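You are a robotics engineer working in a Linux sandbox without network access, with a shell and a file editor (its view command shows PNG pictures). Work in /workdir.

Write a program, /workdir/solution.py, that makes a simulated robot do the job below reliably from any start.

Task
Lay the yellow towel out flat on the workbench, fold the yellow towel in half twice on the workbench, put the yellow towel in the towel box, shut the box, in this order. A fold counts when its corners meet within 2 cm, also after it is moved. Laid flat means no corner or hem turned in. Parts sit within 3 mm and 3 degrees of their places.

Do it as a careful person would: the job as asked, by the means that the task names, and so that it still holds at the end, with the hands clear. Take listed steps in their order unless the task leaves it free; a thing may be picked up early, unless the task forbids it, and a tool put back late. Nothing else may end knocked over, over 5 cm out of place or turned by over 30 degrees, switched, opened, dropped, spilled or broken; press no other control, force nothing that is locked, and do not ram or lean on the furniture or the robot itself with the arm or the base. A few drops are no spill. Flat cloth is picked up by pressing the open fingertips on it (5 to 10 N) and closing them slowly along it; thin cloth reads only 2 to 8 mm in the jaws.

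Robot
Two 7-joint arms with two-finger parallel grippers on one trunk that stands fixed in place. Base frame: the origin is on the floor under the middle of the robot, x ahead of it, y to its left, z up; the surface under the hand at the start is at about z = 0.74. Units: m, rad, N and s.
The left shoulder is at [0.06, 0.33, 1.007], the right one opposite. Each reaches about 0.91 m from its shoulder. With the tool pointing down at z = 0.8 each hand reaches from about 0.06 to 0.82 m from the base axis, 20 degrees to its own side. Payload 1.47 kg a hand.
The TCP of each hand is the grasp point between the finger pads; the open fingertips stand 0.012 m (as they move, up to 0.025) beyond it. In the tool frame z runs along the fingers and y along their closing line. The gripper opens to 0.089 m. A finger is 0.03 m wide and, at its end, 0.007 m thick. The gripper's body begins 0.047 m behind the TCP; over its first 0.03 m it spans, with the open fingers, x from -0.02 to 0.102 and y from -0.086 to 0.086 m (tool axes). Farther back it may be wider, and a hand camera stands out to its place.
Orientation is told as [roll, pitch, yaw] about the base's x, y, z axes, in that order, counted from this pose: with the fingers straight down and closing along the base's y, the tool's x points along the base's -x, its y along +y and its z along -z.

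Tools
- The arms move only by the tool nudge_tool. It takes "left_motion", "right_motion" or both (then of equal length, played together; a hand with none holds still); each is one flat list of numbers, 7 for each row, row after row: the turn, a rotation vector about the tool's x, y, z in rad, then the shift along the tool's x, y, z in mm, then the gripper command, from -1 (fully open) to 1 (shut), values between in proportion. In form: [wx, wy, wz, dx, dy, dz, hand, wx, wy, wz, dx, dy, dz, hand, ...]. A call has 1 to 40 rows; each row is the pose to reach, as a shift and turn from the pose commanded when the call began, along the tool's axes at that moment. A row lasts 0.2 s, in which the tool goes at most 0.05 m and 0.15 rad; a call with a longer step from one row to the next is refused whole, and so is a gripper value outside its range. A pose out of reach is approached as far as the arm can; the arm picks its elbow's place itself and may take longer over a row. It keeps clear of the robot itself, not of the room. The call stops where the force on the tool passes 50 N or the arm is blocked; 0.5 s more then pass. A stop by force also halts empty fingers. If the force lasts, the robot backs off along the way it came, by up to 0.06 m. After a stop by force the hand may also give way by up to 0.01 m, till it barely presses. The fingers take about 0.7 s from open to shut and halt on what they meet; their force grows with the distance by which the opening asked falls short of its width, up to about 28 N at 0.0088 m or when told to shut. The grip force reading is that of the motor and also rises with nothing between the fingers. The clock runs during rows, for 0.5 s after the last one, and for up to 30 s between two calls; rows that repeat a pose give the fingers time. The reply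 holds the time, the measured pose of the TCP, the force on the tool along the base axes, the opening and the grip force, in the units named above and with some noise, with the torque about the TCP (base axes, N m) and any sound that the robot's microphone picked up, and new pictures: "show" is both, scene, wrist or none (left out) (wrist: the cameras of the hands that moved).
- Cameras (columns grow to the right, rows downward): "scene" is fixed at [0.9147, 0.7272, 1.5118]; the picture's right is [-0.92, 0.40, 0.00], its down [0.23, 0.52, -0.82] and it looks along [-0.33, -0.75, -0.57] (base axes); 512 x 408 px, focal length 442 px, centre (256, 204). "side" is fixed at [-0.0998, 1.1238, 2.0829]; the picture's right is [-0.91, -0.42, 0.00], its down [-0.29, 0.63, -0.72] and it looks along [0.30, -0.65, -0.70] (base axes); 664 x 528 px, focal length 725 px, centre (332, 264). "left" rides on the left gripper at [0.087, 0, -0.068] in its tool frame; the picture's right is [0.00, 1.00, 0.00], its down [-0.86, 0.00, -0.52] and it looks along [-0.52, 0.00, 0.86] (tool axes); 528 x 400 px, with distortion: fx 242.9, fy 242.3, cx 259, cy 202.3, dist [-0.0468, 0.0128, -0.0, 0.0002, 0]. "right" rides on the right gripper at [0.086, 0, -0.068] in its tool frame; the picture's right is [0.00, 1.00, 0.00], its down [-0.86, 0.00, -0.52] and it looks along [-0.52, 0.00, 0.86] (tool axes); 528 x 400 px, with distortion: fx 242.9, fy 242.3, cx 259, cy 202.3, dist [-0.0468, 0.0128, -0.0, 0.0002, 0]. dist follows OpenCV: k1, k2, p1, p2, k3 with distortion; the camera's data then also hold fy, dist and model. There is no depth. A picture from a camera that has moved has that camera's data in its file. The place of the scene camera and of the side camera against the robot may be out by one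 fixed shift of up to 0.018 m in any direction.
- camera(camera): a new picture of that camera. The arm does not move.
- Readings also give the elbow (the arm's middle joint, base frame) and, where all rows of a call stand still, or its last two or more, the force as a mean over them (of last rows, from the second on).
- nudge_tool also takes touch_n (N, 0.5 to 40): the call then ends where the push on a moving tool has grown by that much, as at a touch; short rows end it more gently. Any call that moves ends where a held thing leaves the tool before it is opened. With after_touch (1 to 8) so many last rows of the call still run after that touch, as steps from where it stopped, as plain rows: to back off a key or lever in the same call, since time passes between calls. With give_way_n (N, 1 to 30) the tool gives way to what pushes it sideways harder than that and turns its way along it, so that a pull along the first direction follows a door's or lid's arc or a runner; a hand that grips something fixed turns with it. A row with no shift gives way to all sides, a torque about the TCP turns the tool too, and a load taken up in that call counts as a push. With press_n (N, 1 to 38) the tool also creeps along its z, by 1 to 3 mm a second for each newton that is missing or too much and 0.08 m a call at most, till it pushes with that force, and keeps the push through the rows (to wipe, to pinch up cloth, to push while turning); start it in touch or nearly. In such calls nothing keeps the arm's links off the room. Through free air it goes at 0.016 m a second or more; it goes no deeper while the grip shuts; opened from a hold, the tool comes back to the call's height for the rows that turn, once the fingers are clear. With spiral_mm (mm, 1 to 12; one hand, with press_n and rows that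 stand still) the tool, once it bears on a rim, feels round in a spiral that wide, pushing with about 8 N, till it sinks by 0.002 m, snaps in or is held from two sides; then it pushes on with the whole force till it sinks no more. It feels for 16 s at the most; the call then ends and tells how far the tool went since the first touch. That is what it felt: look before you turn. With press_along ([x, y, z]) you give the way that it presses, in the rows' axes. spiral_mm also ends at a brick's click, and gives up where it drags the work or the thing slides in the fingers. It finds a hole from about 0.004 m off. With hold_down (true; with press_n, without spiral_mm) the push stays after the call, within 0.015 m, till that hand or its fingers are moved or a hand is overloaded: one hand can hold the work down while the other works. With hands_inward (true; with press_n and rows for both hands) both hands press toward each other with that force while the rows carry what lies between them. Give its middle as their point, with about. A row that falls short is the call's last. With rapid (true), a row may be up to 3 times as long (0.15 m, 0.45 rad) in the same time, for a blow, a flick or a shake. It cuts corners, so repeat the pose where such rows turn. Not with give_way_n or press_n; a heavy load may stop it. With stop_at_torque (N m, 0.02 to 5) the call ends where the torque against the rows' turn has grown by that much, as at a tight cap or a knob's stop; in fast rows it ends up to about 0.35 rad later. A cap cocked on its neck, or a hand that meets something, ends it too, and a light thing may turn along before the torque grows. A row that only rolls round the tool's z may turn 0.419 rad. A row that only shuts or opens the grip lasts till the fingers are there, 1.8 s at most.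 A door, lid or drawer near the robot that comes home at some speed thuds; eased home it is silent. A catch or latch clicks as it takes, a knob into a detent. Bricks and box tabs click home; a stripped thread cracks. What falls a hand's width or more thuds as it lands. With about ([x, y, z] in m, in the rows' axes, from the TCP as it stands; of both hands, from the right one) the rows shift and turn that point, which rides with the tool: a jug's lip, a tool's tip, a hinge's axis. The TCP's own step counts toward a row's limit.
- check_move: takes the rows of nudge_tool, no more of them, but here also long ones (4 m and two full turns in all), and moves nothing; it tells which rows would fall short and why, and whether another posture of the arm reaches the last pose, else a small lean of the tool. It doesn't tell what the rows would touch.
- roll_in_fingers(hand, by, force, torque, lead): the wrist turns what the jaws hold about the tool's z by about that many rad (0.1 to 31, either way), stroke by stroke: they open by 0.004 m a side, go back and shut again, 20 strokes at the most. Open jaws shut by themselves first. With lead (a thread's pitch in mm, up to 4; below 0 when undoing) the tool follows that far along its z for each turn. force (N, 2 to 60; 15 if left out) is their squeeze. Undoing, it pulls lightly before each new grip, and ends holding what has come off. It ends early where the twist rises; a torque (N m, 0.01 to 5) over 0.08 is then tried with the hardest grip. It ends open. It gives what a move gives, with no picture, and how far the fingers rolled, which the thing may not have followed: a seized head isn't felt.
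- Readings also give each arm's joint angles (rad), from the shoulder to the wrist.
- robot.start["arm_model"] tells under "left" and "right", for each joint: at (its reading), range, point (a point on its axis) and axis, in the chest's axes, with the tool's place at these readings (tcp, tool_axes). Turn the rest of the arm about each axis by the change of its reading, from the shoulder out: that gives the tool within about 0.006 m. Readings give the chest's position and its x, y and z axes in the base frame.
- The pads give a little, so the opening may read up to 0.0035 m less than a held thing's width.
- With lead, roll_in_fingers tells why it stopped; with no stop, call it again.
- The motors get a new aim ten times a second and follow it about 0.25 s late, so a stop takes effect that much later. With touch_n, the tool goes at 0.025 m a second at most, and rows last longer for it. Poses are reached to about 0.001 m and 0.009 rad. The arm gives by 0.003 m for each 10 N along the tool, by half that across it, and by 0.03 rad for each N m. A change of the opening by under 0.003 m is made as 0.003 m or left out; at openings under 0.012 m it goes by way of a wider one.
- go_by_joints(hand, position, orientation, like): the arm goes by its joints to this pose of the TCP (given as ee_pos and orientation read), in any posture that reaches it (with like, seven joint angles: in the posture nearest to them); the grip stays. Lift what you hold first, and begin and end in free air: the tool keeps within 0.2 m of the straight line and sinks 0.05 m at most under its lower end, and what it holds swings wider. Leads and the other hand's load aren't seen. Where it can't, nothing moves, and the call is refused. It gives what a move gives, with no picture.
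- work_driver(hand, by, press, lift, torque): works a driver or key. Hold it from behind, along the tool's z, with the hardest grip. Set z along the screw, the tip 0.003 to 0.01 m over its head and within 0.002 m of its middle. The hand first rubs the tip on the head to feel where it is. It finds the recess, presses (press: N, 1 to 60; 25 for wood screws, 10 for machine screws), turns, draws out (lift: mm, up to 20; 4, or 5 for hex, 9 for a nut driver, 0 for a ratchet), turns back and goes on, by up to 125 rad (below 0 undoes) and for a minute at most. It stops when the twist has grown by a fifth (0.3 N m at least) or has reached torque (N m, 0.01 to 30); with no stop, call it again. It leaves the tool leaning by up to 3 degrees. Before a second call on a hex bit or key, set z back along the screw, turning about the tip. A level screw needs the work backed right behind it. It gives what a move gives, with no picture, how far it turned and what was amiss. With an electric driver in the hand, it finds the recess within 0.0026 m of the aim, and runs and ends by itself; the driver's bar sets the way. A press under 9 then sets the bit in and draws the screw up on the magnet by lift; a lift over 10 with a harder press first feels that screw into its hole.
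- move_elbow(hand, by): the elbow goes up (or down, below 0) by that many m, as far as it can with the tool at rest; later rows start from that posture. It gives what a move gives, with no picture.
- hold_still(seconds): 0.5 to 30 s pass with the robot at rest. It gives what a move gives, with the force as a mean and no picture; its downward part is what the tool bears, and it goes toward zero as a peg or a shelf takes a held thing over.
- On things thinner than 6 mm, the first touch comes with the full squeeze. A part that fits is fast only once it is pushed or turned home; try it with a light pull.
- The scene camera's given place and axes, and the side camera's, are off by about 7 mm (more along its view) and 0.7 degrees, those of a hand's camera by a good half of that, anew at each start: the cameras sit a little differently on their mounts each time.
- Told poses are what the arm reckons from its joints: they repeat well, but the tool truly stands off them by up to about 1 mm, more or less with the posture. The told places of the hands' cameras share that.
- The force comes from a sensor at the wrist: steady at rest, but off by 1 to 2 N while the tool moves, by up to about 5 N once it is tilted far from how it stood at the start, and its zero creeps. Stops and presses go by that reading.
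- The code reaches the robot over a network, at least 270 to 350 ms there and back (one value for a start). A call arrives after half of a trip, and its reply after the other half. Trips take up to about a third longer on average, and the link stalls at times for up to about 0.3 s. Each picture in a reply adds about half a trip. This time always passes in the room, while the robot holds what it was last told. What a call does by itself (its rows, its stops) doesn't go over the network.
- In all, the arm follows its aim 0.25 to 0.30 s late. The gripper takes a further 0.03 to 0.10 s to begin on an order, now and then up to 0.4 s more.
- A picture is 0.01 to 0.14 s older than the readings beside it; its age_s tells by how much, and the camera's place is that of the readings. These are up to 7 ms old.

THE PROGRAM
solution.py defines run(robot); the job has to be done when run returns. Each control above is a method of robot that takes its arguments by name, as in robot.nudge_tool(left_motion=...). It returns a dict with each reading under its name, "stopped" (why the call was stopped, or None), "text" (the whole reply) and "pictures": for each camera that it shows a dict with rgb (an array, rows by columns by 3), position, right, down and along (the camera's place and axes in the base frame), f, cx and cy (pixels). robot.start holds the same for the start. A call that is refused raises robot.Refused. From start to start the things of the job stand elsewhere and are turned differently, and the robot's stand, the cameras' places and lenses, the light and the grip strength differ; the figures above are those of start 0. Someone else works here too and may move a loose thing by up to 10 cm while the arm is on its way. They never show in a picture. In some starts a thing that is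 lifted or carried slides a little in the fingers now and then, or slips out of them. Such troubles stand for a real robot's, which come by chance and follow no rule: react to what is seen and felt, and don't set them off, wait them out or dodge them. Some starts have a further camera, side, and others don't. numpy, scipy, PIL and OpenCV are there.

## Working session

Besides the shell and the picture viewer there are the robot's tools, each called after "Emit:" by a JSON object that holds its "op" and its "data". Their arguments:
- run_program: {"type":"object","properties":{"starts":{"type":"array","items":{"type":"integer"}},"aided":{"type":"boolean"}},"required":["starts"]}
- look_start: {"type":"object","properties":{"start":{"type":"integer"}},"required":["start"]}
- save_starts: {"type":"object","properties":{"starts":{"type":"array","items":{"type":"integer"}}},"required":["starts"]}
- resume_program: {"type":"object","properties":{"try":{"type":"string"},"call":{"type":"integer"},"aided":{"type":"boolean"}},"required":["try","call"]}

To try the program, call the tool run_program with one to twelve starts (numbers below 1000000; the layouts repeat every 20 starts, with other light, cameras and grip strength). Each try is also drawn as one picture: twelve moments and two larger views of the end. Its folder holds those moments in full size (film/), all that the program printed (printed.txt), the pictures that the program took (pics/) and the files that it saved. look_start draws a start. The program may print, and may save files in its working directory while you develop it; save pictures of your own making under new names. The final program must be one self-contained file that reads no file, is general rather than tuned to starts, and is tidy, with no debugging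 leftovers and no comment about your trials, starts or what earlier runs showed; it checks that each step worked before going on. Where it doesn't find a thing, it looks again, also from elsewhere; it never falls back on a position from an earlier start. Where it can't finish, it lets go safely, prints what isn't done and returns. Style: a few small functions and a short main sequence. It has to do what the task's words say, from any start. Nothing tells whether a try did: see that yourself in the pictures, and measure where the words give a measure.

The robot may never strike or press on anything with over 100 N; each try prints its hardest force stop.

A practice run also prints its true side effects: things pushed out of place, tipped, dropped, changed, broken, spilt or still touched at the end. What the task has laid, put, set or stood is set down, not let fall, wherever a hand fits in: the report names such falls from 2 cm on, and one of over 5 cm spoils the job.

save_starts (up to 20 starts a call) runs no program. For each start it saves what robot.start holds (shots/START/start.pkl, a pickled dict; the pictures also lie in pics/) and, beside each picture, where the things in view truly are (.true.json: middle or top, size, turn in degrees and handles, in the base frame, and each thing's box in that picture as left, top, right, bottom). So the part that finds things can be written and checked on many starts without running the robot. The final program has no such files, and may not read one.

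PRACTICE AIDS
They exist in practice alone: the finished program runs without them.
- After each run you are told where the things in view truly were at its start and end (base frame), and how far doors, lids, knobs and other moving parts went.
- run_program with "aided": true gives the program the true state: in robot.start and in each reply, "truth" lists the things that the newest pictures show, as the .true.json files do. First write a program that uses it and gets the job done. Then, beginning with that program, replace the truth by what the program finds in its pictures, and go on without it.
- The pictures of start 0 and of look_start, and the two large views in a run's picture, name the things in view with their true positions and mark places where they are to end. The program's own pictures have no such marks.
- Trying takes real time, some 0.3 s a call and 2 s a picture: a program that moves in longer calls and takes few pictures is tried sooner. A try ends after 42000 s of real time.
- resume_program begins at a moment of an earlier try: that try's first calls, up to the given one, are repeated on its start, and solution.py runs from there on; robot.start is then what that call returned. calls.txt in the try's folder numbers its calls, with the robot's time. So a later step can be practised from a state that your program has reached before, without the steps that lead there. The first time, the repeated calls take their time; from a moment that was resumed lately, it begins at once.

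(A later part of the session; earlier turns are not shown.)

```bash
cd /workdir && for f in dev/dbg.py dev/x.py dev/e7.py dev/mk2.sh dev/lib.py dev/e6.py dev/dv.py dev/last.sh; do echo "=== $f"; cat $f; done
```

```text
=== dev/dbg.py

import time
class DevRig(Rig):
    def __init__(s, robot):
        s.truth = {}; s.t0 = time.time(); s.note(robot.start); s.calls = 0
        Rig.__init__(s, robot)
    def note(s, r):
        for t in r.get('truth') or []: s.truth[t['name']] = t
    def play(s, paths, **kw):
        try: return Rig.play(s, paths, **kw)
        finally:
            extra = [l for l in s.reply['text'].split('\n') if not l.startswith(('time_s', 'left_', 'right_', 'chest')) and 'joints allow' not in l and 'as much as was asked' not in l]
            if extra: print('   !!', s.reply['time_s'], ' | '.join(extra))
    def look(s, cam):
        r = s.robot.camera(camera=cam); s.note(r); return r['pictures'][cam]
    def say(s, tag, hands=HANDS):
        r = s.reply; f = lambda v, n=4: np.round(v, n).tolist()
        print(f"[{tag}] t={r['time_s']} wall={time.time()-s.t0:.0f}", *[f"\n    {h[0]} {f(r[h+'_ee_pos'])} F{f(r[h+'_ft_force'])} w={r[h+'_grip_width']} gf={r[h+'_gripper_force']} j={f(r[h+'_joint angles'],1)}" for h in hands])
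    def towel(s, cam='scene'):
        s.look(cam); t = s.truth['yellow towel']; C = np.array(t['own_corners'])
        print('    towel', t['own_corners'], 'top', t['top_z'], 'open', t['lies_open'], 'd01,12,23,30,02,13', [round(1000 * np.linalg.norm(C[a] - C[b])) for a, b in ((0, 1), (1, 2), (2, 3), (3, 0), (0, 2), (1, 3))]); return t
A = vec
=== dev/x.py
PI = np.pi
def edge_pose(I, o, w, yaw, floor=BENCH + 0.001, most=0.45):
    th = min(most, np.arcsin(np.clip((I[2] - floor) / (w + FINGER), 0, 1)))
    p = pose((0, 0), 0, yaw, w, -o * th)
    p[:3] = I + A(*(o * np.cos(th)), -np.sin(th)) * w / 2 - axes_of(p)[:, 2] * tip_length(w)
    return p
def edge_pinch(g, h, E, o, depth, zi, yaw, end=0.018, spare=0.008, most=0.45):
    w = depth + spare; I = A(*(E - o * depth), zi)
    p = edge_pose(I, o, w, yaw)
    g.move({h: [changed(p, rise=0.07), changed(p, rise=0.012)]})
    g.move({h: [p]}, speed=0.03, rest=1); g.say('down', [h]); g.look(h)
    rows = [edge_pose(I, o, x, yaw, most=most) for x in np.linspace(w, end, 8)[1:]]
    g.play({h: rows + [changed(rows[-1], gap=0)]}); g.say('pinched', [h]); g.towel(h)
def overview(g, xy=(0.36, -0.18)):
    g.move({'right': [changed(g.aim['right'], rise=0.06), pose(xy, 1.05, -PI, WIDE, (0.3, 0))]}, rest=1); g.say('overview', ['right'])
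    return g.towel('right')
=== dev/e7.py
def run(robot):
    g = DevRig(robot); g.say('start'); t = g.towel('right'); C = np.array(t['own_corners'])[:, :2]
    L, Rr = C[C[:, 1] > C[:, 1].mean()], C[C[:, 1] < C[:, 1].mean()]
    el, er = L.mean(0) - A(0.068, 0), A(Rr[:, 0].mean() - 0.068, Rr[:, 1].min())
    o = A(0, -1); depth = 0.048
    edge_pinch(g, 'right', er, o, depth, 0.7475, -PI)
    a = changed(g.aim['right'], lean=(0, 0)); b = pose((el[0], el[1] - depth + 0.005), 0.785, -PI, 0)
    way = [changed(a + (b - a) * f, rise=z) for f, z in ((0.06, 0.035), (0.42, 0.135), (0.6, 0.135), (0.97, 0.03), (1, 0))]
    g.move({'right': way[:3]}, speed=0.15); g.towel(); g.look('right')
    g.move({'right': way[3:]}, speed=0.15); g.say('over', ['right']); g.towel(); g.look('right')
    g.set_gap(['right'], 0.05); g.towel('right')
    g.move({'right': [changed(b, xy=b[:2] + A(0, 0.055), rise=-0.003, gap=0.05)]}, speed=0.06); g.say('swept', ['right']); g.towel('right')
    overview(g); g.look('scene')
=== dev/mk2.sh
#!/bin/sh
cd /workdir; cat src/a_rig.py dev/dbg.py $(for f in "$@"; do echo dev/$f.py; done) > solution.py; python3 -c "import ast;ast.parse(open('solution.py').read())"; date
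=== dev/lib.py
import numpy as np, cv2, time, pickle
from scipy.spatial.transform import Rotation as Rot
DOWN = np.diag([-1.0, 1.0, -1.0])
OPEN, SHUT = -1.0, 1.0
def A(*v): return np.array(v, float)
def turned(yaw=0.0, pitch=0.0, roll=0.0):
    return Rot.from_euler('xyz', [roll, pitch, yaw]).as_matrix() @ DOWN
def gap(w): return float(np.clip(1 - 2 * w / 0.089, -1, 1))
class Rig:
    def __init__(s, robot):
        s.robot = robot; s.now = robot.start; s.n = 0
        s.grip = {h: (SHUT if s.now[h + '_gripper_force'] > 4 else gap(s.now[h + '_grip_width'])) for h in ('left', 'right')}
        s.truth = {}; s.note(s.now); s.t0 = time.time()
    def note(s, r):
        for t in r.get('truth') or []: s.truth[t['name']] = t
    def pos(s, h): return np.array(s.now[h + '_ee_pos'])
    def axes(s, h): return Rot.from_euler('xyz', s.now[h + '_orientation']).as_matrix() @ DOWN
    def rows(s, h, poses):
        p0, R0 = s.pos(h), s.axes(h); out = []
        for p, R, g in poses:
            out += list(Rot.from_matrix(R0.T @ R).as_rotvec()) + list(R0.T @ (p - p0) * 1000) + [g]
        return [float(v) for v in out]
    def play(s, paths, **kw):
        n = max(len(p) for p in paths.values())
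        paths = {h: p + [p[-1]] * (n - len(p)) for h, p in paths.items()}
        for i in range(0, n, 40):
            s.now = s.robot.nudge_tool(**{h + '_motion': s.rows(h, p[i:i + 40]) for h, p in paths.items()}, **kw)
            for h, p in paths.items(): s.grip[h] = p[i:i + 40][-1][2]
            extra = [l for l in s.now['text'].split('\n') if not l.startswith(('time_s', 'left_', 'right_', 'chest')) and 'joints allow' not in l and 'as much as was asked' not in l]
            if extra: print('   !!', s.now['time_s'], ' | '.join(extra))
            if 'out of reach' in s.now['text']: raise SystemExit('out of reach')
            if s.now['stopped']: break
        return s.now
    def move(s, speed=0.2, rest=0, **kw):
        """hand=[(p,R,g),...] with None for 'as before'"""
        ways = {h: kw.pop(h) for h in ('left', 'right') if h in kw}
        cur = {h: (s.pos(h), s.axes(h), s.grip[h]) for h in ways}; paths = {h: [] for h in ways}
        for k in range(max(len(w) for w in ways.values())):
            nxt = {}; n = 1
            for h, w in ways.items():
                t = (tuple(w[k]) + (None, None))[:3] if k < len(w) else (None,) * 3
                nxt[h] = tuple(c if v is None else v for c, v in zip(cur[h], t))
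                n = max(n, int(np.ceil(np.linalg.norm(nxt[h][0] - cur[h][0]) / (speed * 0.2))), int(np.ceil(Rot.from_matrix(cur[h][1].T @ nxt[h][1]).magnitude() / 0.11)))
            for h in ways:
                (p, R, g), (q, S, f) = cur[h], nxt[h]; w = Rot.from_matrix(R.T @ S).as_rotvec()
                paths[h] += [(p + (q - p) * u, R @ Rot.from_rotvec(w * u).as_matrix(), g + (f - g) * u) for u in np.arange(1, n + 1) / n]
            cur = nxt
        for h in ways: paths[h] = [(p, lean(h, p, R), g) for p, R, g in paths[h] + [paths[h][-1]] * rest]
        return s.play(paths, **kw)
    def squeeze(s, hands, g, n=4, rest=1, **kw):
        return s.play({h: [(s.pos(h), s.axes(h), s.grip[h] + (g - s.grip[h]) * min(1, (i + 1) / n)) for i in range(n + rest)] for h in hands}, **kw)
    def look(s, cam):
        r = s.robot.camera(camera=cam); s.note(r); return r['pictures'][cam]
    def say(s, tag):
        r = s.now; f = lambda v: np.round(v, 4).tolist()
        print(f"[{tag}] t={r['time_s']} wall={time.time()-s.t0:.0f}", *[f"\n    {h[0]} {f(r[h+'_ee_pos'])} {f(r[h+'_orientation'])} F{f(r[h+'_ft_force'])} w={r[h+'_grip_width']} gf={r[h+'_gripper_force']}" for h in ('left', 'right')])
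    def towel(s, cam='scene'):
        s.look(cam); t = s.truth['yellow towel']; print('    towel', {k: v for k, v in t.items() if k not in ('name', 'box', 'corners')}); return t
TABLE = 0.74
def tip(w): return 0.012 + 0.055 * (np.sqrt(1 - ((w / 2 - 0.009) / 0.055) ** 2) - 0.764)
def yaw_for(v):
    """yaw whose closing line (tool y) lies along v, within +-90 deg"""
    a = np.arctan2(v[1], v[0]) - np.pi / 2
    return (a + np.pi / 2) % np.pi - np.pi / 2
def pinch(g, spots, w=0.045, h=0.015, pics=True, deeper=0.001):
    g.move(speed=0.24, **{k: [(A(*p[:2], TABLE + tip(w) + h + 0.05), R, gap(w)), (A(*p[:2], TABLE + tip(w) + h),)] for k, (p, R) in spots.items()})
    z = {}
    for k, (p, R) in spots.items():
        g.move(**{k: [(A(*p[:2], TABLE + tip(w) - 0.006),)]}, touch_n=4, speed=0.025); z[k] = g.pos(k)[2]
    g.say('touch')
    if pics:
        for k in spots: g.look(k)
    g.play({k: [(A(*p[:2], z[k] - deeper + tip(w * f) - tip(w)) + R[:, 0] * 0.001 * (i % 2), R, gap(w * f) if f else SHUT) for i, f in enumerate((1, 0.85, 0.7, 0.55, 0.4, 0))] for k, (p, R) in spots.items()}); g.say('pinched')
    if pics:
        for k in spots: g.look(k)
def project(pic, P):
    d = np.asarray(P, float) - pic['position']; z = d @ np.asarray(pic['along'])
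    x, y = d @ np.asarray(pic['right']) / z, d @ np.asarray(pic['down']) / z
    if 'dist' in pic:
        k1, k2, p1, p2, k3 = pic['dist']; r2 = np.minimum(x * x + y * y, 4); s = 1 + r2 * (k1 + r2 * (k2 + r2 * k3))
        x, y = x * s + 2 * p1 * x * y + p2 * (r2 + 2 * x * x), y * s + p1 * (r2 + 2 * y * y) + 2 * p2 * x * y
    return np.where((z > 0.01)[..., None], np.stack([pic['cx'] + pic['f'] * x, pic['cy'] + pic.get('fy', pic['f']) * y], -1), -1e4)
def top(pic, z=0.744, x=(0.2, 0.8), y=(-0.5, 0.1), res=0.001):
    X, Y = np.meshgrid(np.arange(x[0], x[1], res), np.arange(y[0], y[1], res), indexing='ij')
    uv = project(pic, np.stack([X, Y, X * 0 + z], -1)).astype(np.float32)
    return cv2.remap(pic['rgb'], uv[..., 0], uv[..., 1], cv2.INTER_CUBIC)
SH = {'left': A(0.06, 0.33, 1.007), 'right': A(0.06, -0.33, 1.007)}
def stretch(h, p, R):
    d = SH[h] - (p - 0.247 * R[:, 2]); a = d @ R[:, 2]
    return np.hypot(a, np.linalg.norm(d - a * R[:, 2]) - 0.076)
def lean(h, p, R):
    v = (p - SH[h])[:2]; ax = A(v[1], -v[0], 0) / np.linalg.norm(v)
    for a in np.arange(0, 1.3, 0.02):
        S = Rot.from_rotvec(ax * a).as_matrix() @ R
        if stretch(h, p, S) < 0.635: break
    return S
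def unit(v): return v / np.linalg.norm(v)
def quad(t):
    """corners as near-left, near-right, far-right, far-left"""
    C = np.array(t['own_corners'])[:, :2]; m = C.mean(0)
    return np.array([C[np.argmax((C - m) @ d)] for d in (A(-1, 1), A(-1, -1), A(1, -1), A(1, 1))])
def inward(Q, k): return unit(unit(Q[(k + 1) % 4] - Q[k]) + unit(Q[k - 1] - Q[k]))
def overview(g):
    g.move(left=[(g.pos('left') + A(0, 0, 0.06),), (A(0.42, 0.12, 1.0), turned(0.78), OPEN)], right=[(g.pos('right') + A(0, 0, 0.06),), (A(0.56, -0.18, 1.08), turned(pitch=0.4), OPEN)], speed=0.24)
    return g.towel('right')
UP = A(0, 0, 1)
def edge_pose(I, o, w, yaw, floor=TABLE + 0.001, most=0.45):
    th = min(most, np.arcsin(np.clip((I[2] - floor) / (w + 0.007), 0, 1))); o = A(o[0], o[1], 0)
    R = Rot.from_rotvec(np.cross(UP, o) * th).as_matrix() @ turned(yaw)
    return I + (o * np.cos(th) - UP * np.sin(th)) * w / 2 - R[:, 2] * tip(w), R
def edge_pinch(g, h, E, o, depth, zi, yaw, end=0.018, spare=0.008, most=0.45):
    w = depth + spare; I = A(*(E - o * depth), zi)
    p, R = edge_pose(I, o, w, yaw)
    g.move(speed=0.24, **{h: [(p + 0.07 * UP, R, gap(w)), (p + 0.012 * UP,)]})
    g.move(speed=0.03, **{h: [(p,)]}, rest=1); g.say('down'); g.look(h)
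    ws = np.linspace(w, end, 8)[1:]
    rows = [(*edge_pose(I, o, x, yaw, most=most), gap(x)) for x in ws]
    g.play({h: rows + [(*rows[-1][:2], SHUT)]}); g.say('pinched'); g.towel(h)
=== dev/e6.py
H = np.pi / 2
def run(robot):
    g = Rig(robot)
    def both(way, yl, yr, yaw, **kw): g.move(left=[(A(x, yl, z), turned(yaw)) for x, z in way], right=[(A(x, yr, z), turned(-yaw)) for x, z in way], **kw)
    yl, yr = g.pos('left')[1] - 0.004, g.pos('right')[1] + 0.002
    both([(0.68, 1.055)], yl, yr, 0.78, speed=0.12)
    both([(0.58, 0.98), (0.43, 0.80), (0.33, 0.775)], yl, yr, 0.78, speed=0.22); g.say('laid')
    g.squeeze(['left', 'right'], gap(0.05), n=1, rest=0)
    Q = quad(overview(g))
    ml, mr = (Q[0] + Q[3]) / 2, (Q[1] + Q[2]) / 2; d = unit(ml - mr)
    g.move(left=[(A(*ml, 0.9), turned(H))], right=[(A(*mr, 0.9), turned(-H))], speed=0.24)
    pinch(g, {'left': (ml - 0.022 * d, turned(H)), 'right': (mr + 0.022 * d, turned(-H))}, w=0.04, pics=False)
    yl, yr = g.pos('left')[1], g.pos('right')[1]
    both([(ml[0], 0.82), (0.58, 0.93)], yl, yr, H, speed=0.15, rest=2); g.say('hang'); g.towel()
    both([(0.53, 0.89), (0.44, 0.795), (0.37, 0.775)], yl, yr, H, speed=0.15); g.say('laid'); g.towel()
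    g.squeeze(['left', 'right'], gap(0.06), n=1, rest=0)
    t = overview(g); C = np.array(t['own_corners'])[:, :2]
    L, Rr = C[C[:, 1] > C[:, 1].mean()], C[C[:, 1] < C[:, 1].mean()]
    el, er = L.mean(0) - A(0.068, 0), A(Rr[:, 0].mean() - 0.068, Rr[:, 1].min())
    o = A(0, -1); depth = 0.048
    edge_pinch(g, 'right', er, o, depth, 0.7475, 0.0)
    a = g.pos('right'); b = A(el[0], el[1] - depth + 0.005, 0.785)
    way = [(a + (b - a) * f + z * UP, turned()) for f, z in ((0.06, 0.035), (0.42, 0.135), (0.6, 0.135), (0.97, 0.03), (1, 0))]
    g.move(right=way[:3], speed=0.15); g.towel(); g.look('right')
    g.move(right=way[3:], speed=0.15); g.say('over'); g.towel(); g.look('right')
    g.squeeze(['right'], gap(0.05), n=1, rest=0); g.towel('right')
    g.move(right=[(b + A(0, 0.06, -0.003),)], speed=0.06); g.say('swept'); g.towel('right')
    overview(g); g.look('scene')
=== dev/dv.py
import json,cv2,numpy as np,sys,glob,os
sys.path.insert(0,'/workdir/dev')
def load(f):
    f=f[:-4] if f.endswith('.png') else f
    p=json.load(open(f+'.json')); p={k:(np.array(v) if isinstance(v,list) else v) for k,v in p.items()}
    p['rgb']=cv2.imread(f+'.png')[:,:,::-1].copy(); return p
def save(f,rgb): cv2.imwrite(f,np.ascontiguousarray(rgb[:,:,::-1]) if rgb.ndim==3 else rgb)
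=== dev/last.sh
#!/bin/sh
# last.sh [n pics] [cols] [width] [run dir]
d=${4:-$(ls -d /workdir/runs/* | tail -1)}; cd $d/pics
/workdir/dev/mont.py /workdir/v/m.png ${2:-4} ${3:-440} $(ls *.png | grep -v '^000' | tail -${1:-12}); echo $d; date
```

```bash
cd /workdir && cat dev/mont.py dev/col.py dev/truths.py; ls runs/010_start9 runs/010_start9/pics runs/010_start9/film; cat runs/010_start9/printed.txt; tail -25 runs/010_start9/calls.txt; cat shots/9/pics/000_scene.true.json; nproc; free -g
```

```text
#!/usr/bin/env python3
"""mont.py out cols width file..."""
import sys,cv2,numpy as np,os
out,cols,w=sys.argv[1],int(sys.argv[2]),int(sys.argv[3]); ims=[]
for f in sys.argv[4:]:
    im=cv2.imread(f); h=int(w*0.78); s=min(w/im.shape[1],h/im.shape[0])
    im=cv2.resize(im,None,fx=s,fy=s,interpolation=cv2.INTER_AREA if s<1 else cv2.INTER_CUBIC)
    c=np.zeros((h,w,3),np.uint8); c[:min(h,im.shape[0]),:min(w,im.shape[1])]=im[:h,:w]
    cv2.putText(c,os.path.basename(f)[:-4],(3,14),0,0.5,(0,0,255),1); ims.append(c)
while len(ims)%cols: ims.append(ims[0]*0)
cv2.imwrite(out,np.vstack([np.hstack(ims[i:i+cols]) for i in range(0,len(ims),cols)]))
import sys,pickle; sys.path.insert(0,'/workdir/dev'); sys.path.insert(0,'/workdir/src')
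from dv import *; from lib import project
for i in range(0,20):
    s=pickle.load(open(f'shots/{i}/start.pkl','rb'))
    th={t['name']:t for f in glob.glob(f'shots/{i}/pics/*.true.json') for t in json.load(open(f))['things']}
    for cam in ('left','right'):
        p=s['pictures'][cam]; im=p['rgb'].astype(float)
        b=np.array(th['workbench']['top']); w=im.reshape(-1,3); m=w.max(1); ok=(m-w.min(1)<0.25*m)&(m>90); white=np.median(w[ok],0)
        def at(P,r=4):
            u,v=project(p,P).astype(int)
            if not(r<u<528-r and r<v<400-r): return '    -    '
            c=np.median(im[v-r:v+r,u-r:u+r].reshape(-1,3),0)/white; return f'{c[0]/c[1]:.2f} {c[2]/c[1]:.2f} {c[1]:.2f}'
        bx=th['towel box']; bx=np.array(bx.get('top',bx.get('centre'))); bx[2]=0.745
        if i<7 or i==13: print(i,cam,white,'towel',at(th['yellow towel']['centre'],10),'| lid',at(np.array(th['towel box lid']['centre'])+[.05,0,-.005]),'| box',at(bx),'| cab',at([0.75,b[1]+0.8,0.72]))
import json,glob,numpy as np
for i in range(20):
    th={}
    for f in sorted(glob.glob(f'shots/{i}/pics/*.true.json')):
        for t in json.load(open(f))['things']: th[t['name']]=t
    print('==',i)
    for n,t in th.items():
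        d={k:v for k,v in t.items() if k not in('name','box','corners','tilt','foot_top_z')}
        print('  ',n,json.dumps(d).replace('"',''))
runs/010_start9:
calls.txt
film
film.png
pics
printed.txt
solution.py

runs/010_start9/film:
00_103s.png
01_110s.png
02_116s.png
03_116s.png
04_123s.png
05_133s.png
06_143s.png
07_151s.png
08_159s.png
09_159s.png
10_162s.png
11_167s.png

runs/010_start9/pics:
108_right.json
108_right.png
112_right.json
112_right.png
114_right.json
114_right.png
116_scene.json
116_scene.png
117_right.json
117_right.png
119_scene.json
119_scene.png
120_right.json
120_right.png
122_right.json
122_right.png
[start] t=142.6 wall=0 
    l [0.4201, 0.1207, 1.0003] F[-0.2, 0.0, -0.2] w=0.0872 gf=0.1 j=[1.1, -0.2, -0.5, 2.2, -0.1, 1.2, -1.7] 
    r [0.5597, -0.18, 1.0797] F[0.4, -0.1, 0.1] w=0.0888 gf=0.0 j=[-2.6, -0.7, 2.5, 0.8, 0.4, 2.1, -3.1]
    towel [[0.507, -0.369, 0.747], [0.497, -0.358, 0.743], [0.487, 0.026, 0.747], [0.498, 0.02, 0.747]] top 0.758 open 0.52 d01,12,23,30,02,13 [15, 384, 13, 389, 396, 378]
[down] t=151.1 wall=10 
    r [0.4327, -0.3494, 0.7662] F[-0.4, 0.4, 1.6] w=0.0556 gf=0.6 j=[-2.2, -0.2, 2.1, 2.6, 0.6, 0.5, -0.6]
[pinched] t=155.1 wall=33 
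    r [0.4339, -0.3338, 0.771] F[0.8, 1.4, 5.1] w=0.0092 gf=24.5 j=[-2.3, -0.2, 2.2, 2.5, 0.8, 0.7, -0.7]
    towel [[0.496, -0.365, 0.759], [0.489, -0.36, 0.743], [0.487, 0.026, 0.747], [0.497, 0.02, 0.747]] top 0.771 open 0.49 d01,12,23,30,02,13 [18, 386, 12, 385, 391, 380]
    towel [[0.498, -0.17, 0.904], [0.485, -0.174, 0.886], [0.487, 0.024, 0.747], [0.497, 0.019, 0.747]] top 0.913 open 0.29 d01,12,23,30,02,13 [23, 242, 11, 246, 250, 238]
[over] t=161.8 wall=79 
    r [0.4261, -0.0179, 0.787] F[0.3, -0.2, 2.4] w=0.008 gf=22.5 j=[-1.8, -0.4, 2.5, 2.2, 0.4, 0.7, 0.4]
    towel [[0.499, -0.03, 0.772], [0.488, -0.04, 0.766], [0.487, 0.024, 0.747], [0.496, 0.019, 0.747]] top 0.785 open 0.26 d01,12,23,30,02,13 [16, 67, 10, 55, 61, 62]
    towel [[0.492, 0.025, 0.792], [0.485, 0.013, 0.784], [0.487, 0.024, 0.746], [0.496, 0.018, 0.747]] top 0.792 open 0.26 d01,12,23,30,02,13 [16, 40, 11, 46, 46, 39]
   !! 166.5 right hand out of reach, approached as far as the arm can: row 5 (row 5: the arm would meet the other arm; short by 0.006 m and 0.0 rad)
Traceback (most recent call last):
  File "solution.py", line 217, in run
    g.move({'right': [changed(b, xy=b[:2] + A(0, 0.055), rise=-0.003, gap=0.05)]}, speed=0.06); g.say('swept', ['right']); g.towel('right')
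    ~~~~~~^^^^^^^^^^^^^^^^^^^^^^^^^^^^^^^^^^^^^^^^^^^^^^^^^^^^^^^^^^^^^^^^^^^^^^^^^^^^^^^^^^^^
  File "solution.py", line 152, in move
    return self.play({h: path[1:] + path[-1:] * rest for h, path in paths.items()}, **options)
           ~~~~~~~~~^^^^^^^^^^^^^^^^^^^^^^^^^^^^^^^^^^^^^^^^^^^^^^^^^^^^^^^^^^^^^^^^^^^^^^^^^^
  File "solution.py", line 177, in play
    try: return Rig.play(s, paths, **kw)
                ~~~~~~~~^^^^^^^^^^^^^^^^
  File "solution.py", line 141, in play
    raise Trouble(stopped or "a pose is out of reach")
<run_path>.Trouble: a pose is out of reach
69 123.1 s nudge_tool
70 125.0 s nudge_tool
71 126.7 s nudge_tool
72 129.2 s nudge_tool
73 132.8 s nudge_tool
74 133.2 s camera
75 136.4 s nudge_tool
76 136.7 s camera
77 138.3 s nudge_tool
78 142.6 s nudge_tool
79 142.9 s camera
80 149.5 s nudge_tool
81 151.1 s nudge_tool
82 151.4 s camera
83 155.1 s nudge_tool
84 155.4 s camera
85 158.4 s nudge_tool
86 158.8 s camera
87 159.2 s camera
88 161.8 s nudge_tool
89 162.1 s camera
90 162.6 s camera
91 164.2 s nudge_tool
92 164.5 s camera
93 166.5 s nudge_tool
{"time_s": 0.0, "things": [{"name": "yellow towel", "centre": [0.571, 0.186, 0.762], "corners": [[0.468, 0.267, 0.776], [0.481, 0.088, 0.747], [0.655, 0.101, 0.756], [0.663, 0.274, 0.755]], "top_z": 0.799, "own_corners": [[0.602, 0.134, 0.76], [0.67, 0.261, 0.796], [0.468, 0.267, 0.776], [0.481, 0.088, 0.747]], "lies_open": 0.33, "box": [175, 263, 266, 322]}, {"name": "workbench", "top": [0.597, -0.195, 0.74], "size": [1.18, 0.78], "yaw": -90.0}, {"name": "towel box", "top": [0.417, -0.535, 0.745], "size": [0.18, 0.24], "yaw": -90.0}, {"name": "towel box lid", "centre": [0.344, 0.198, 0.757], "size": [0.19, 0.25, 0.034], "yaw": 0.0, "tilt": 0, "foot_top_z": [0.74, 0.774], "box": [276, 264, 365, 344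]}, {"name": "drip tray", "centre": [0.571, 0.183, 0.754], "size": [0.19, 0.21, 0.028], "yaw": -86.0, "tilt": 0, "foot_top_z": [0.74, 0.768], "box": [176, 262, 269, 330]}, {"name": "towel box", "centre": [0.417, -0.535, 0.767], "size": [0.19, 0.25, 0.055], "yaw": -90.0, "tilt": 0, "foot_top_z": [0.74, 0.795], "box": [239, 119, 315, 161]}]}2
               total        used        free      shared  buff/cache   available
Mem:               3           0           3           0           0           3
Swap:              0           0           0
```

View /workdir/start0/pics/000_scene.png

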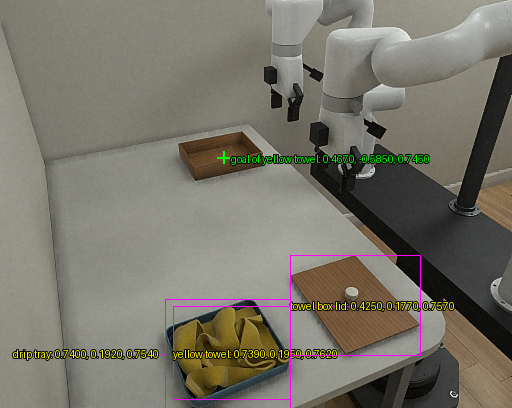

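```bash
cd /workdir && cat runs/009_start9/printed.txt | cut -c1-330 | head -80; ls runs/009_start9/pics; python3 dev/truths.py | cut -c1-200 | grep -v "yellow" | head -110
```

```text
[laid] t=110.5 wall=34 
    l [0.3303, 0.015, 0.7736] [0.0, 0.0, 0.78] F[-0.6, -0.7, 2.1] w=0.0056 gf=3.4 
    r [0.3295, -0.3257, 0.7758] [0.0, -0.004, -0.782] F[0.4, 0.3, 0.2] w=0.0048 gf=24.6
    towel {'centre': [0.44, -0.168, 0.743], 'top_z': 0.748, 'own_corners': [[0.572, -0.379, 0.743], [0.297, -0.352, 0.743], [0.314, 0.029, 0.743], [0.583, 0.022, 0.743]], 'lies_open': 1.0}
[touch] t=126.7 wall=69 
    l [0.4474, 0.0031, 0.769] [-0.002, -0.004, 1.571] F[0.1, -0.2, 1.3] w=0.04 gf=0.2 
    r [0.4361, -0.3435, 0.7688] [0.004, 0.003, -1.575] F[0.5, -0.7, 2.2] w=0.04 gf=0.4
[pinched] t=129.2 wall=80 
    l [0.4479, 0.0016, 0.77] [-0.003, 0.0, 1.566] F[-0.8, -0.3, 3.7] w=0.0044 gf=25.1 
    r [0.4347, -0.3423, 0.7689] [0.0, 0.004, -1.569] F[-0.8, -0.7, 5.5] w=0.0068 gf=3.2
[hang] t=132.8 wall=101 
    l [0.5803, 0.003, 0.9274] [-0.002, 0.0, 1.573] F[-0.1, -0.2, -0.4] w=0.0044 gf=24.6 
    r [0.5789, -0.3428, 0.928] [0.002, -0.003, -1.569] F[0.2, 0.3, -0.2] w=0.0064 gf=2.5
    towel {'centre': [0.579, -0.168, 0.838], 'top_z': 0.918, 'own_corners': [[0.579, -0.377, 0.782], [0.565, -0.359, 0.779], [0.569, 0.026, 0.782], [0.587, 0.023, 0.778]], 'lies_open': 0.11}
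[laid] t=136.4 wall=122 
    l [0.3692, 0.0012, 0.7762] [0.004, 0.0, 1.571] F[0.2, -0.1, 1.1] w=0.0044 gf=25.0 
    r [0.3703, -0.3417, 0.7767] [0.002, -0.003, -1.571] F[0.3, 0.1, 1.3] w=0.0068 gf=2.8
    towel {'centre': [0.429, -0.169, 0.747], 'top_z': 0.767, 'own_corners': [[0.49, -0.377, 0.747], [0.482, -0.365, 0.743], [0.482, 0.028, 0.747], [0.493, 0.023, 0.747]], 'lies_open': 0.52}
    towel {'centre': [0.433, -0.168, 0.746], 'top_z': 0.758, 'own_corners': [[0.507, -0.369, 0.747], [0.497, -0.358, 0.743], [0.487, 0.026, 0.747], [0.498, 0.02, 0.747]], 'lies_open': 0.52}
   !! 145.0 right hand out of reach, approached as far as the arm can: row 4 (row 4: joint 3, 7 at its end (1 is at the shoulder); short by 0.025 m and 0.035 rad)
out of reach
085_scene.json
085_scene.png
092_right.json
092_right.png
101_scene.json
101_scene.png
103_scene.json
103_scene.png
106_right.json
106_right.png
== 0
   workbench {top: [0.647, -0.245, 0.74], size: [1.18, 0.78], yaw: -90.0}
   towel box {top: [0.467, -0.585, 0.745], size: [0.18, 0.24], yaw: -90.0}
   towel box lid {centre: [0.425, 0.177, 0.757], size: [0.19, 0.25, 0.034], yaw: -1.0}
   drip tray {centre: [0.74, 0.192, 0.754], size: [0.19, 0.21, 0.028], yaw: -89.0}
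== 1
   workbench {top: [0.597, -0.195, 0.74], size: [1.18, 0.78], yaw: -90.0}
   towel box {centre: [0.417, -0.535, 0.767], size: [0.19, 0.25, 0.055], yaw: -90.0}
   towel box lid {centre: [0.366, 0.204, 0.757], size: [0.19, 0.25, 0.034], yaw: 8.0}
   drip tray {centre: [0.69, 0.238, 0.754], size: [0.19, 0.21, 0.028], yaw: -90.0}
== 2
   workbench {top: [0.597, -0.195, 0.74], size: [1.18, 0.78], yaw: -90.0}
   towel box {top: [0.417, -0.535, 0.745], size: [0.18, 0.24], yaw: -90.0}
   towel box lid {centre: [0.359, 0.148, 0.757], size: [0.19, 0.25, 0.034], yaw: -172.0}
   drip tray {centre: [0.662, 0.242, 0.754], size: [0.19, 0.21, 0.028], yaw: -73.0}
== 3
   workbench {top: [0.647, -0.195, 0.74], size: [1.18, 0.78], yaw: -90.0}
   towel box {centre: [0.467, -0.535, 0.767], size: [0.19, 0.25, 0.055], yaw: -90.0}
   towel box lid {centre: [0.397, 0.168, 0.757], size: [0.19, 0.25, 0.034], yaw: 10.0}
   drip tray {centre: [0.667, 0.239, 0.754], size: [0.19, 0.21, 0.028], yaw: -78.0}
== 4
   workbench {top: [0.647, -0.245, 0.74], size: [1.18, 0.78], yaw: -90.0}
   towel box {top: [0.467, -0.585, 0.745], size: [0.18, 0.24], yaw: -90.0}
   towel box lid {centre: [0.42, 0.114, 0.757], size: [0.19, 0.25, 0.034], yaw: 9.0}
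   drip tray {centre: [0.702, 0.125, 0.754], size: [0.19, 0.21, 0.028], yaw: -63.0}
== 5
   workbench {top: [0.647, -0.095, 0.74], size: [1.18, 0.78], yaw: -90.0}
   towel box {centre: [0.467, -0.435, 0.767], size: [0.19, 0.25, 0.055], yaw: -90.0}
   towel box lid {centre: [0.413, 0.275, 0.757], size: [0.19, 0.25, 0.034], yaw: 170.0}
   drip tray {centre: [0.727, 0.273, 0.754], size: [0.19, 0.21, 0.028], yaw: -74.0}
== 6
   workbench {top: [0.647, -0.145, 0.74], size: [1.18, 0.78], yaw: -90.0}
   towel box {centre: [0.467, -0.485, 0.767], size: [0.19, 0.25, 0.055], yaw: -90.0}
   towel box lid {centre: [0.395, 0.24, 0.757], size: [0.19, 0.25, 0.034], yaw: -172.0}
   drip tray {centre: [0.732, 0.268, 0.754], size: [0.19, 0.21, 0.028], yaw: -115.0}
== 7
   workbench {top: [0.647, -0.145, 0.74], size: [1.18, 0.78], yaw: -90.0}
   towel box {centre: [0.467, -0.485, 0.767], size: [0.19, 0.25, 0.055], yaw: -90.0}
   towel box lid {centre: [0.405, 0.227, 0.757], size: [0.19, 0.25, 0.034], yaw: -8.0}
   drip tray {centre: [0.706, 0.29, 0.754], size: [0.19, 0.21, 0.028], yaw: -71.0}
== 8
   workbench {top: [0.597, -0.195, 0.74], size: [1.18, 0.78], yaw: -90.0}
   towel box {top: [0.417, -0.535, 0.745], size: [0.18, 0.24], yaw: -90.0}
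   towel box lid {centre: [0.379, 0.177, 0.757], size: [0.19, 0.25, 0.034], yaw: -2.0}
   drip tray {centre: [0.658, 0.23, 0.754], size: [0.19, 0.21, 0.028], yaw: -87.0}
== 9
   workbench {top: [0.597, -0.195, 0.74], size: [1.18, 0.78], yaw: -90.0}
   towel box {centre: [0.417, -0.535, 0.767], size: [0.19, 0.25, 0.055], yaw: -90.0}
   towel box lid {centre: [0.344, 0.198, 0.757], size: [0.19, 0.25, 0.034], yaw: 0.0}
   drip tray {centre: [0.571, 0.183, 0.754], size: [0.19, 0.21, 0.028], yaw: -86.0}
== 10
   workbench {top: [0.697, -0.195, 0.74], size: [1.18, 0.78], yaw: -90.0}
   towel box {top: [0.517, -0.535, 0.745], size: [0.18, 0.24], yaw: -90.0}
   towel box lid {centre: [0.436, 0.186, 0.757], size: [0.19, 0.25, 0.034], yaw: -2.0}
   drip tray {centre: [0.703, 0.161, 0.754], size: [0.19, 0.21, 0.028], yaw: -123.0}
== 11
   workbench {top: [0.597, -0.095, 0.74], size: [1.18, 0.78], yaw: -90.0}
   towel box {top: [0.417, -0.435, 0.745], size: [0.18, 0.24], yaw: -90.0}
   towel box lid {centre: [0.339, 0.215, 0.757], size: [0.19, 0.25, 0.034], yaw: 167.0}
   drip tray {centre: [0.607, 0.358, 0.754], size: [0.19, 0.21, 0.028], yaw: -88.0}
== 12
   workbench {top: [0.697, -0.145, 0.74], size: [1.18, 0.78], yaw: -90.0}
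   towel box {top: [0.517, -0.485, 0.745], size: [0.18, 0.24], yaw: -90.0}
   towel box lid {centre: [0.471, 0.198, 0.757], size: [0.19, 0.25, 0.034], yaw: -7.0}
   drip tray {centre: [0.74, 0.245, 0.754], size: [0.19, 0.21, 0.028], yaw: -59.0}
== 13
   workbench {top: [0.597, -0.195, 0.74], size: [1.18, 0.78], yaw: -90.0}
   towel box {centre: [0.417, -0.535, 0.767], size: [0.19, 0.25, 0.055], yaw: -90.0}
   towel box lid {centre: [0.346, 0.171, 0.757], size: [0.19, 0.25, 0.034], yaw: 175.0}
== 14
   workbench {top: [0.647, -0.245, 0.74], size: [1.18, 0.78], yaw: -90.0}
   towel box {top: [0.467, -0.585, 0.745], size: [0.18, 0.24], yaw: -90.0}
   towel box lid {centre: [0.377, 0.119, 0.757], size: [0.19, 0.25, 0.034], yaw: -2.0}
   drip tray {centre: [0.603, 0.133, 0.754], size: [0.19, 0.21, 0.028], yaw: -86.0}
== 15
   workbench {top: [0.697, -0.145, 0.74], size: [1.18, 0.78], yaw: -90.0}
   towel box {top: [0.517, -0.485, 0.745], size: [0.18, 0.24], yaw: -90.0}
   towel box lid {centre: [0.423, 0.242, 0.757], size: [0.19, 0.25, 0.034], yaw: -7.0}
   drip tray {centre: [0.669, 0.317, 0.754], size: [0.19, 0.21, 0.028], yaw: -89.0}
== 16
   workbench {top: [0.597, -0.195, 0.74], size: [1.18, 0.78], yaw: -90.0}
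   towel box {centre: [0.417, -0.535, 0.767], size: [0.19, 0.25, 0.055], yaw: -90.0}
   towel box lid {centre: [0.37, 0.198, 0.757], size: [0.19, 0.25, 0.034], yaw: 2.0}
== 17
   workbench {top: [0.647, -0.295, 0.74], size: [1.18, 0.78], yaw: -90.0}
   towel box {top: [0.467, -0.635, 0.745], size: [0.18, 0.24], yaw: -90.0}
   towel box lid {centre: [0.422, 0.105, 0.757], size: [0.19, 0.25, 0.034], yaw: -2.0}
   drip tray {centre: [0.716, 0.128, 0.754], size: [0.19, 0.21, 0.028], yaw: -113.0}
== 18
   workbench {top: [0.647, -0.245, 0.74], size: [1.18, 0.78], yaw: -90.0}
   towel box {centre: [0.467, -0.585, 0.767], size: [0.19, 0.25, 0.055], yaw: -90.0}
   towel box lid {centre: [0.415, 0.118, 0.757], size: [0.19, 0.25, 0.034], yaw: 3.0}
   drip tray {centre: [0.694, 0.131, 0.754], size: [0.19, 0.21, 0.028], yaw: -112.0}
== 19
   workbench {top: [0.597, -0.195, 0.74], size: [1.18, 0.78], yaw: -90.0}
   towel box {centre: [0.417, -0.535, 0.767], size: [0.19, 0.25, 0.055], yaw: -90.0}
   towel box lid {centre: [0.374, 0.197, 0.757], size: [0.19, 0.25, 0.034], yaw: -1.0}
   drip tray {centre: [0.634, 0.238, 0.754], size: [0.19, 0.21, 0.028], yaw: -78.0}
```

```bash
cd /workdir && for d in runs/00[2-8]*; do echo $d; ls $d/pics/*.png | xargs -n1 basename | tr '\n' ' '; echo; done; cat dev/e2.py dev/e3.py dev/e4.py
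```

```text
runs/002_start9
000_left.png 000_right.png 000_scene.png 000_side.png 002_left.png 004_left.png 008_left.png 011_scene.png 012_left.png 013_side.png 015_scene.png 
runs/003_start9
016_left.png 017_scene.png 021_right.png 025_right.png 027_scene.png 028_right.png 029_side.png 033_left.png 034_scene.png 035_right.png 
runs/004_start9
026_left.png 027_scene.png 030_right.png 035_right.png 037_scene.png 038_right.png 039_side.png 042_left.png 043_scene.png 044_right.png 
runs/005_start9
042_left.png 043_scene.png 047_left.png 049_left.png 051_scene.png 056_scene.png 057_side.png 059_scene.png 062_left.png 
runs/006_start9
046_left.png 049_left.png 051_scene.png 052_left.png 053_right.png 055_scene.png 056_side.png 058_scene.png 059_left.png 060_right.png 064_right.png 
runs/007_start9
066_right.png 073_left.png 074_right.png 077_left.png 078_right.png 082_scene.png 087_right.png 093_left.png 094_right.png 097_left.png 098_right.png 099_scene.png 101_scene.png 102_left.png 103_right.png 105_left.png 106_right.png 109_right.png 
runs/008_start9
084_scene.png 090_right.png 096_left.png 097_right.png 100_left.png 101_right.png 103_scene.png 105_scene.png 108_right.png 112_right.png 114_right.png 117_scene.png 118_right.png 120_scene.png 121_right.png 124_right.png 125_scene.png 
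def run(robot):
    g = Rig(robot)
    for p in [(0.55,-0.12,1.02),(0.6,-0.12,1.02),(0.6,-0.12,0.77),(0.55,-0.2,0.77),(0.45,-0.26,0.77),(0.4,-0.3,0.77),(0.5,-0.12,1.25),(0.75,0.2,0.78),(0.8,0.2,0.78)]:
        r = robot.check_move(left_motion=g.rows('left', [(A(*p), turned(), SHUT)]))
        print(p, [l for l in r['text'].split('\n') if not l.startswith(('time_s', 'left_', 'right_', 'chest'))], [k for k in r if not k.startswith(('left_','right_'))] if p[2]==1.02 else '')
    g.move(left=[(A(0.56, -0.12, 1.02),), (A(0.55, -0.12, 0.95),), (A(0.36, -0.2, 0.79),)], speed=0.22); g.say('low')
    g.squeeze(['left'], gap(0.07), n=1, rest=0)
    g.move(left=[(A(0.36, -0.2, 0.9), None, OPEN), (A(0.45, -0.1, 1.08), turned(pitch=0.3))], speed=0.24); g.say('laid')
    t = g.towel('left'); g.look('scene')
    C = np.array(t['own_corners']); m = np.array(t['centre'])
    k = np.argmax(C[:, 0]); u = (m - C[k])[:2]; u /= np.linalg.norm(u)
    g.move(left=[(A(0.42, 0.15, 1.05), turned())], right=[(A(C[k, 0], C[k, 1]-0.05, 0.95), turned(yaw_for(u)))], speed=0.24)
    pinch(g, {'right': (C[k, :2] + 0.02 * u, turned(yaw_for(u)))})
    p = g.pos('right')
    g.move(right=[(A(p[0], p[1], 0.85),), (A(0.6, -0.2, 1.22),)], speed=0.24); g.say('up')
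    g.towel(); g.look('right'); g.look('side')
    g.move(right=[(A(0.7, -0.2, 1.15),), (A(0.32, -0.25, 0.79),)], speed=0.24); g.say('down')
    g.move(left=[(A(0.48, -0.05, 1.08), turned(pitch=0.2, roll=-0.3))], speed=0.24)
    g.towel('left'); g.look('scene'); g.look('right')
def run(robot):
    g = Rig(robot)
    c = A(0.555, -0.108); u = A(-0.1, -1); u /= np.linalg.norm(u)
    pinch(g, {'left': (c + 0.022 * u, turned(yaw_for(u)))})
    g.move(left=[(g.pos('left') + A(0, 0, 0.06),), (A(0.52, -0.02, 1.04), turned(0.78))], right=[(g.pos('right') + A(0, 0, 0.06),), (A(0.52, -0.32, 1.04), turned(-0.78))], speed=0.2); g.say('up')
    g.towel(); g.look('left'); g.look('right')
    g.move(left=[(A(0.52, 0.04, 1.04), turned(0.78))], touch_n=2.5, speed=0.025); g.say('taut')
    g.towel(); g.look('side')
    l, r = g.pos('left') - A(0, 0.015, 0), g.pos('right') - A(0, 0.01, 0)
    g.move(left=[(l + A(0.05, 0, -0.05), turned(0.78)), (A(0.33, l[1], 0.785),)], right=[(r + A(0.05, 0, -0.05), turned(-0.78)), (A(0.33, r[1], 0.785),)], speed=0.2); g.say('laid')
    g.towel(); g.look('left'); g.look('right')
    g.squeeze(['left', 'right'], gap(0.05), n=1, rest=0)
    g.move(left=[(g.pos('left') + A(0, 0, 0.08), None, OPEN), (A(0.45, 0.1, 1.08), turned())], right=[(g.pos('right') + A(0, 0, 0.08), None, OPEN), (A(0.55, -0.18, 1.08), turned(pitch=0.4))], speed=0.24)
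    g.towel('right')
def run(robot):
    g = Rig(robot); Q = quad(g.towel('right'))
    u, v = unit(A(1, -1)), unit(A(1, 1))
    g.move(left=[(A(*Q[0], 0.9), turned(0.78))], right=[(A(*Q[1], 0.9), turned(-0.78))], speed=0.24)
    pinch(g, {'left': (Q[0] + 0.02 * u, turned(0.78)), 'right': (Q[1] + 0.02 * v, turned(-0.78))})
    g.move(left=[(g.pos('left') + A(0.02, 0, 0.06),), (A(0.52, -0.02, 1.05), turned(0.78))], right=[(g.pos('right') + A(0.02, 0, 0.06),), (A(0.52, -0.33, 1.05), turned(-0.78))], speed=0.24); g.say('up')
    g.move(left=[(A(0.52, 0.04, 1.05), turned(0.78))], touch_n=2, speed=0.025); g.say('taut')
    g.towel()
    l, r = g.pos('left') - A(0, 0.015, 0), g.pos('right') - A(0, 0.008, 0)
    g.move(left=[(l + A(0.05, 0, -0.03), turned(0.78)), (A(0.38, l[1], 0.80),), (A(0.33, l[1], 0.775),)], right=[(r + A(0.05, 0, -0.03), turned(-0.78)), (A(0.38, r[1], 0.80),), (A(0.33, r[1], 0.775),)], speed=0.24); g.say('laid')
    g.squeeze(['left', 'right'], gap(0.05), n=1, rest=0)
    Q = quad(overview(g))
    g.move(left=[(A(*Q[0], 0.9), turned(0.78))], right=[(A(*Q[1], 0.9), turned(-0.78))], speed=0.24)
    pinch(g, {'left': (Q[0] + 0.018 * u, turned(0.78)), 'right': (Q[1] + 0.018 * v, turned(-0.78))}, w=0.045)
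    g.towel()
    ways = {}
    for h, a, b, s in (('left', g.pos('left')[:2], Q[3] - 0.035 * v, 1), ('right', g.pos('right')[:2], Q[2] - 0.035 * u, -1)):
        ways[h] = [(A(*(a + (b - a) * f), 0.768 + z), turned(s * (0.78 + 1.57 * f))) for f, z in ((0.06, 0.04), (0.25, 0.085), (0.5, 0.10), (0.75, 0.075), (0.95, 0.03), (1, 0.012))]
    g.move(speed=0.15, **ways); g.say('over')
    g.towel(); g.look('left'); g.look('right')
    g.squeeze(['left', 'right'], gap(0.05), n=1, rest=0)
    g.towel('left'); g.look('right')
    overview(g)
```

```bash
cd /workdir && dev/mont.py v/m.png 3 600 runs/004_start9/pics/026_left.png runs/004_start9/pics/042_left.png runs/005_start9/pics/042_left.png runs/005_start9/pics/062_left.png runs/006_start9/pics/064_right.png runs/007_start9/pics/087_right.png runs/009_start9/pics/092_right.png runs/009_start9/pics/106_right.png runs/010_start9/pics/122_right.png
```

```text
(no output)
```

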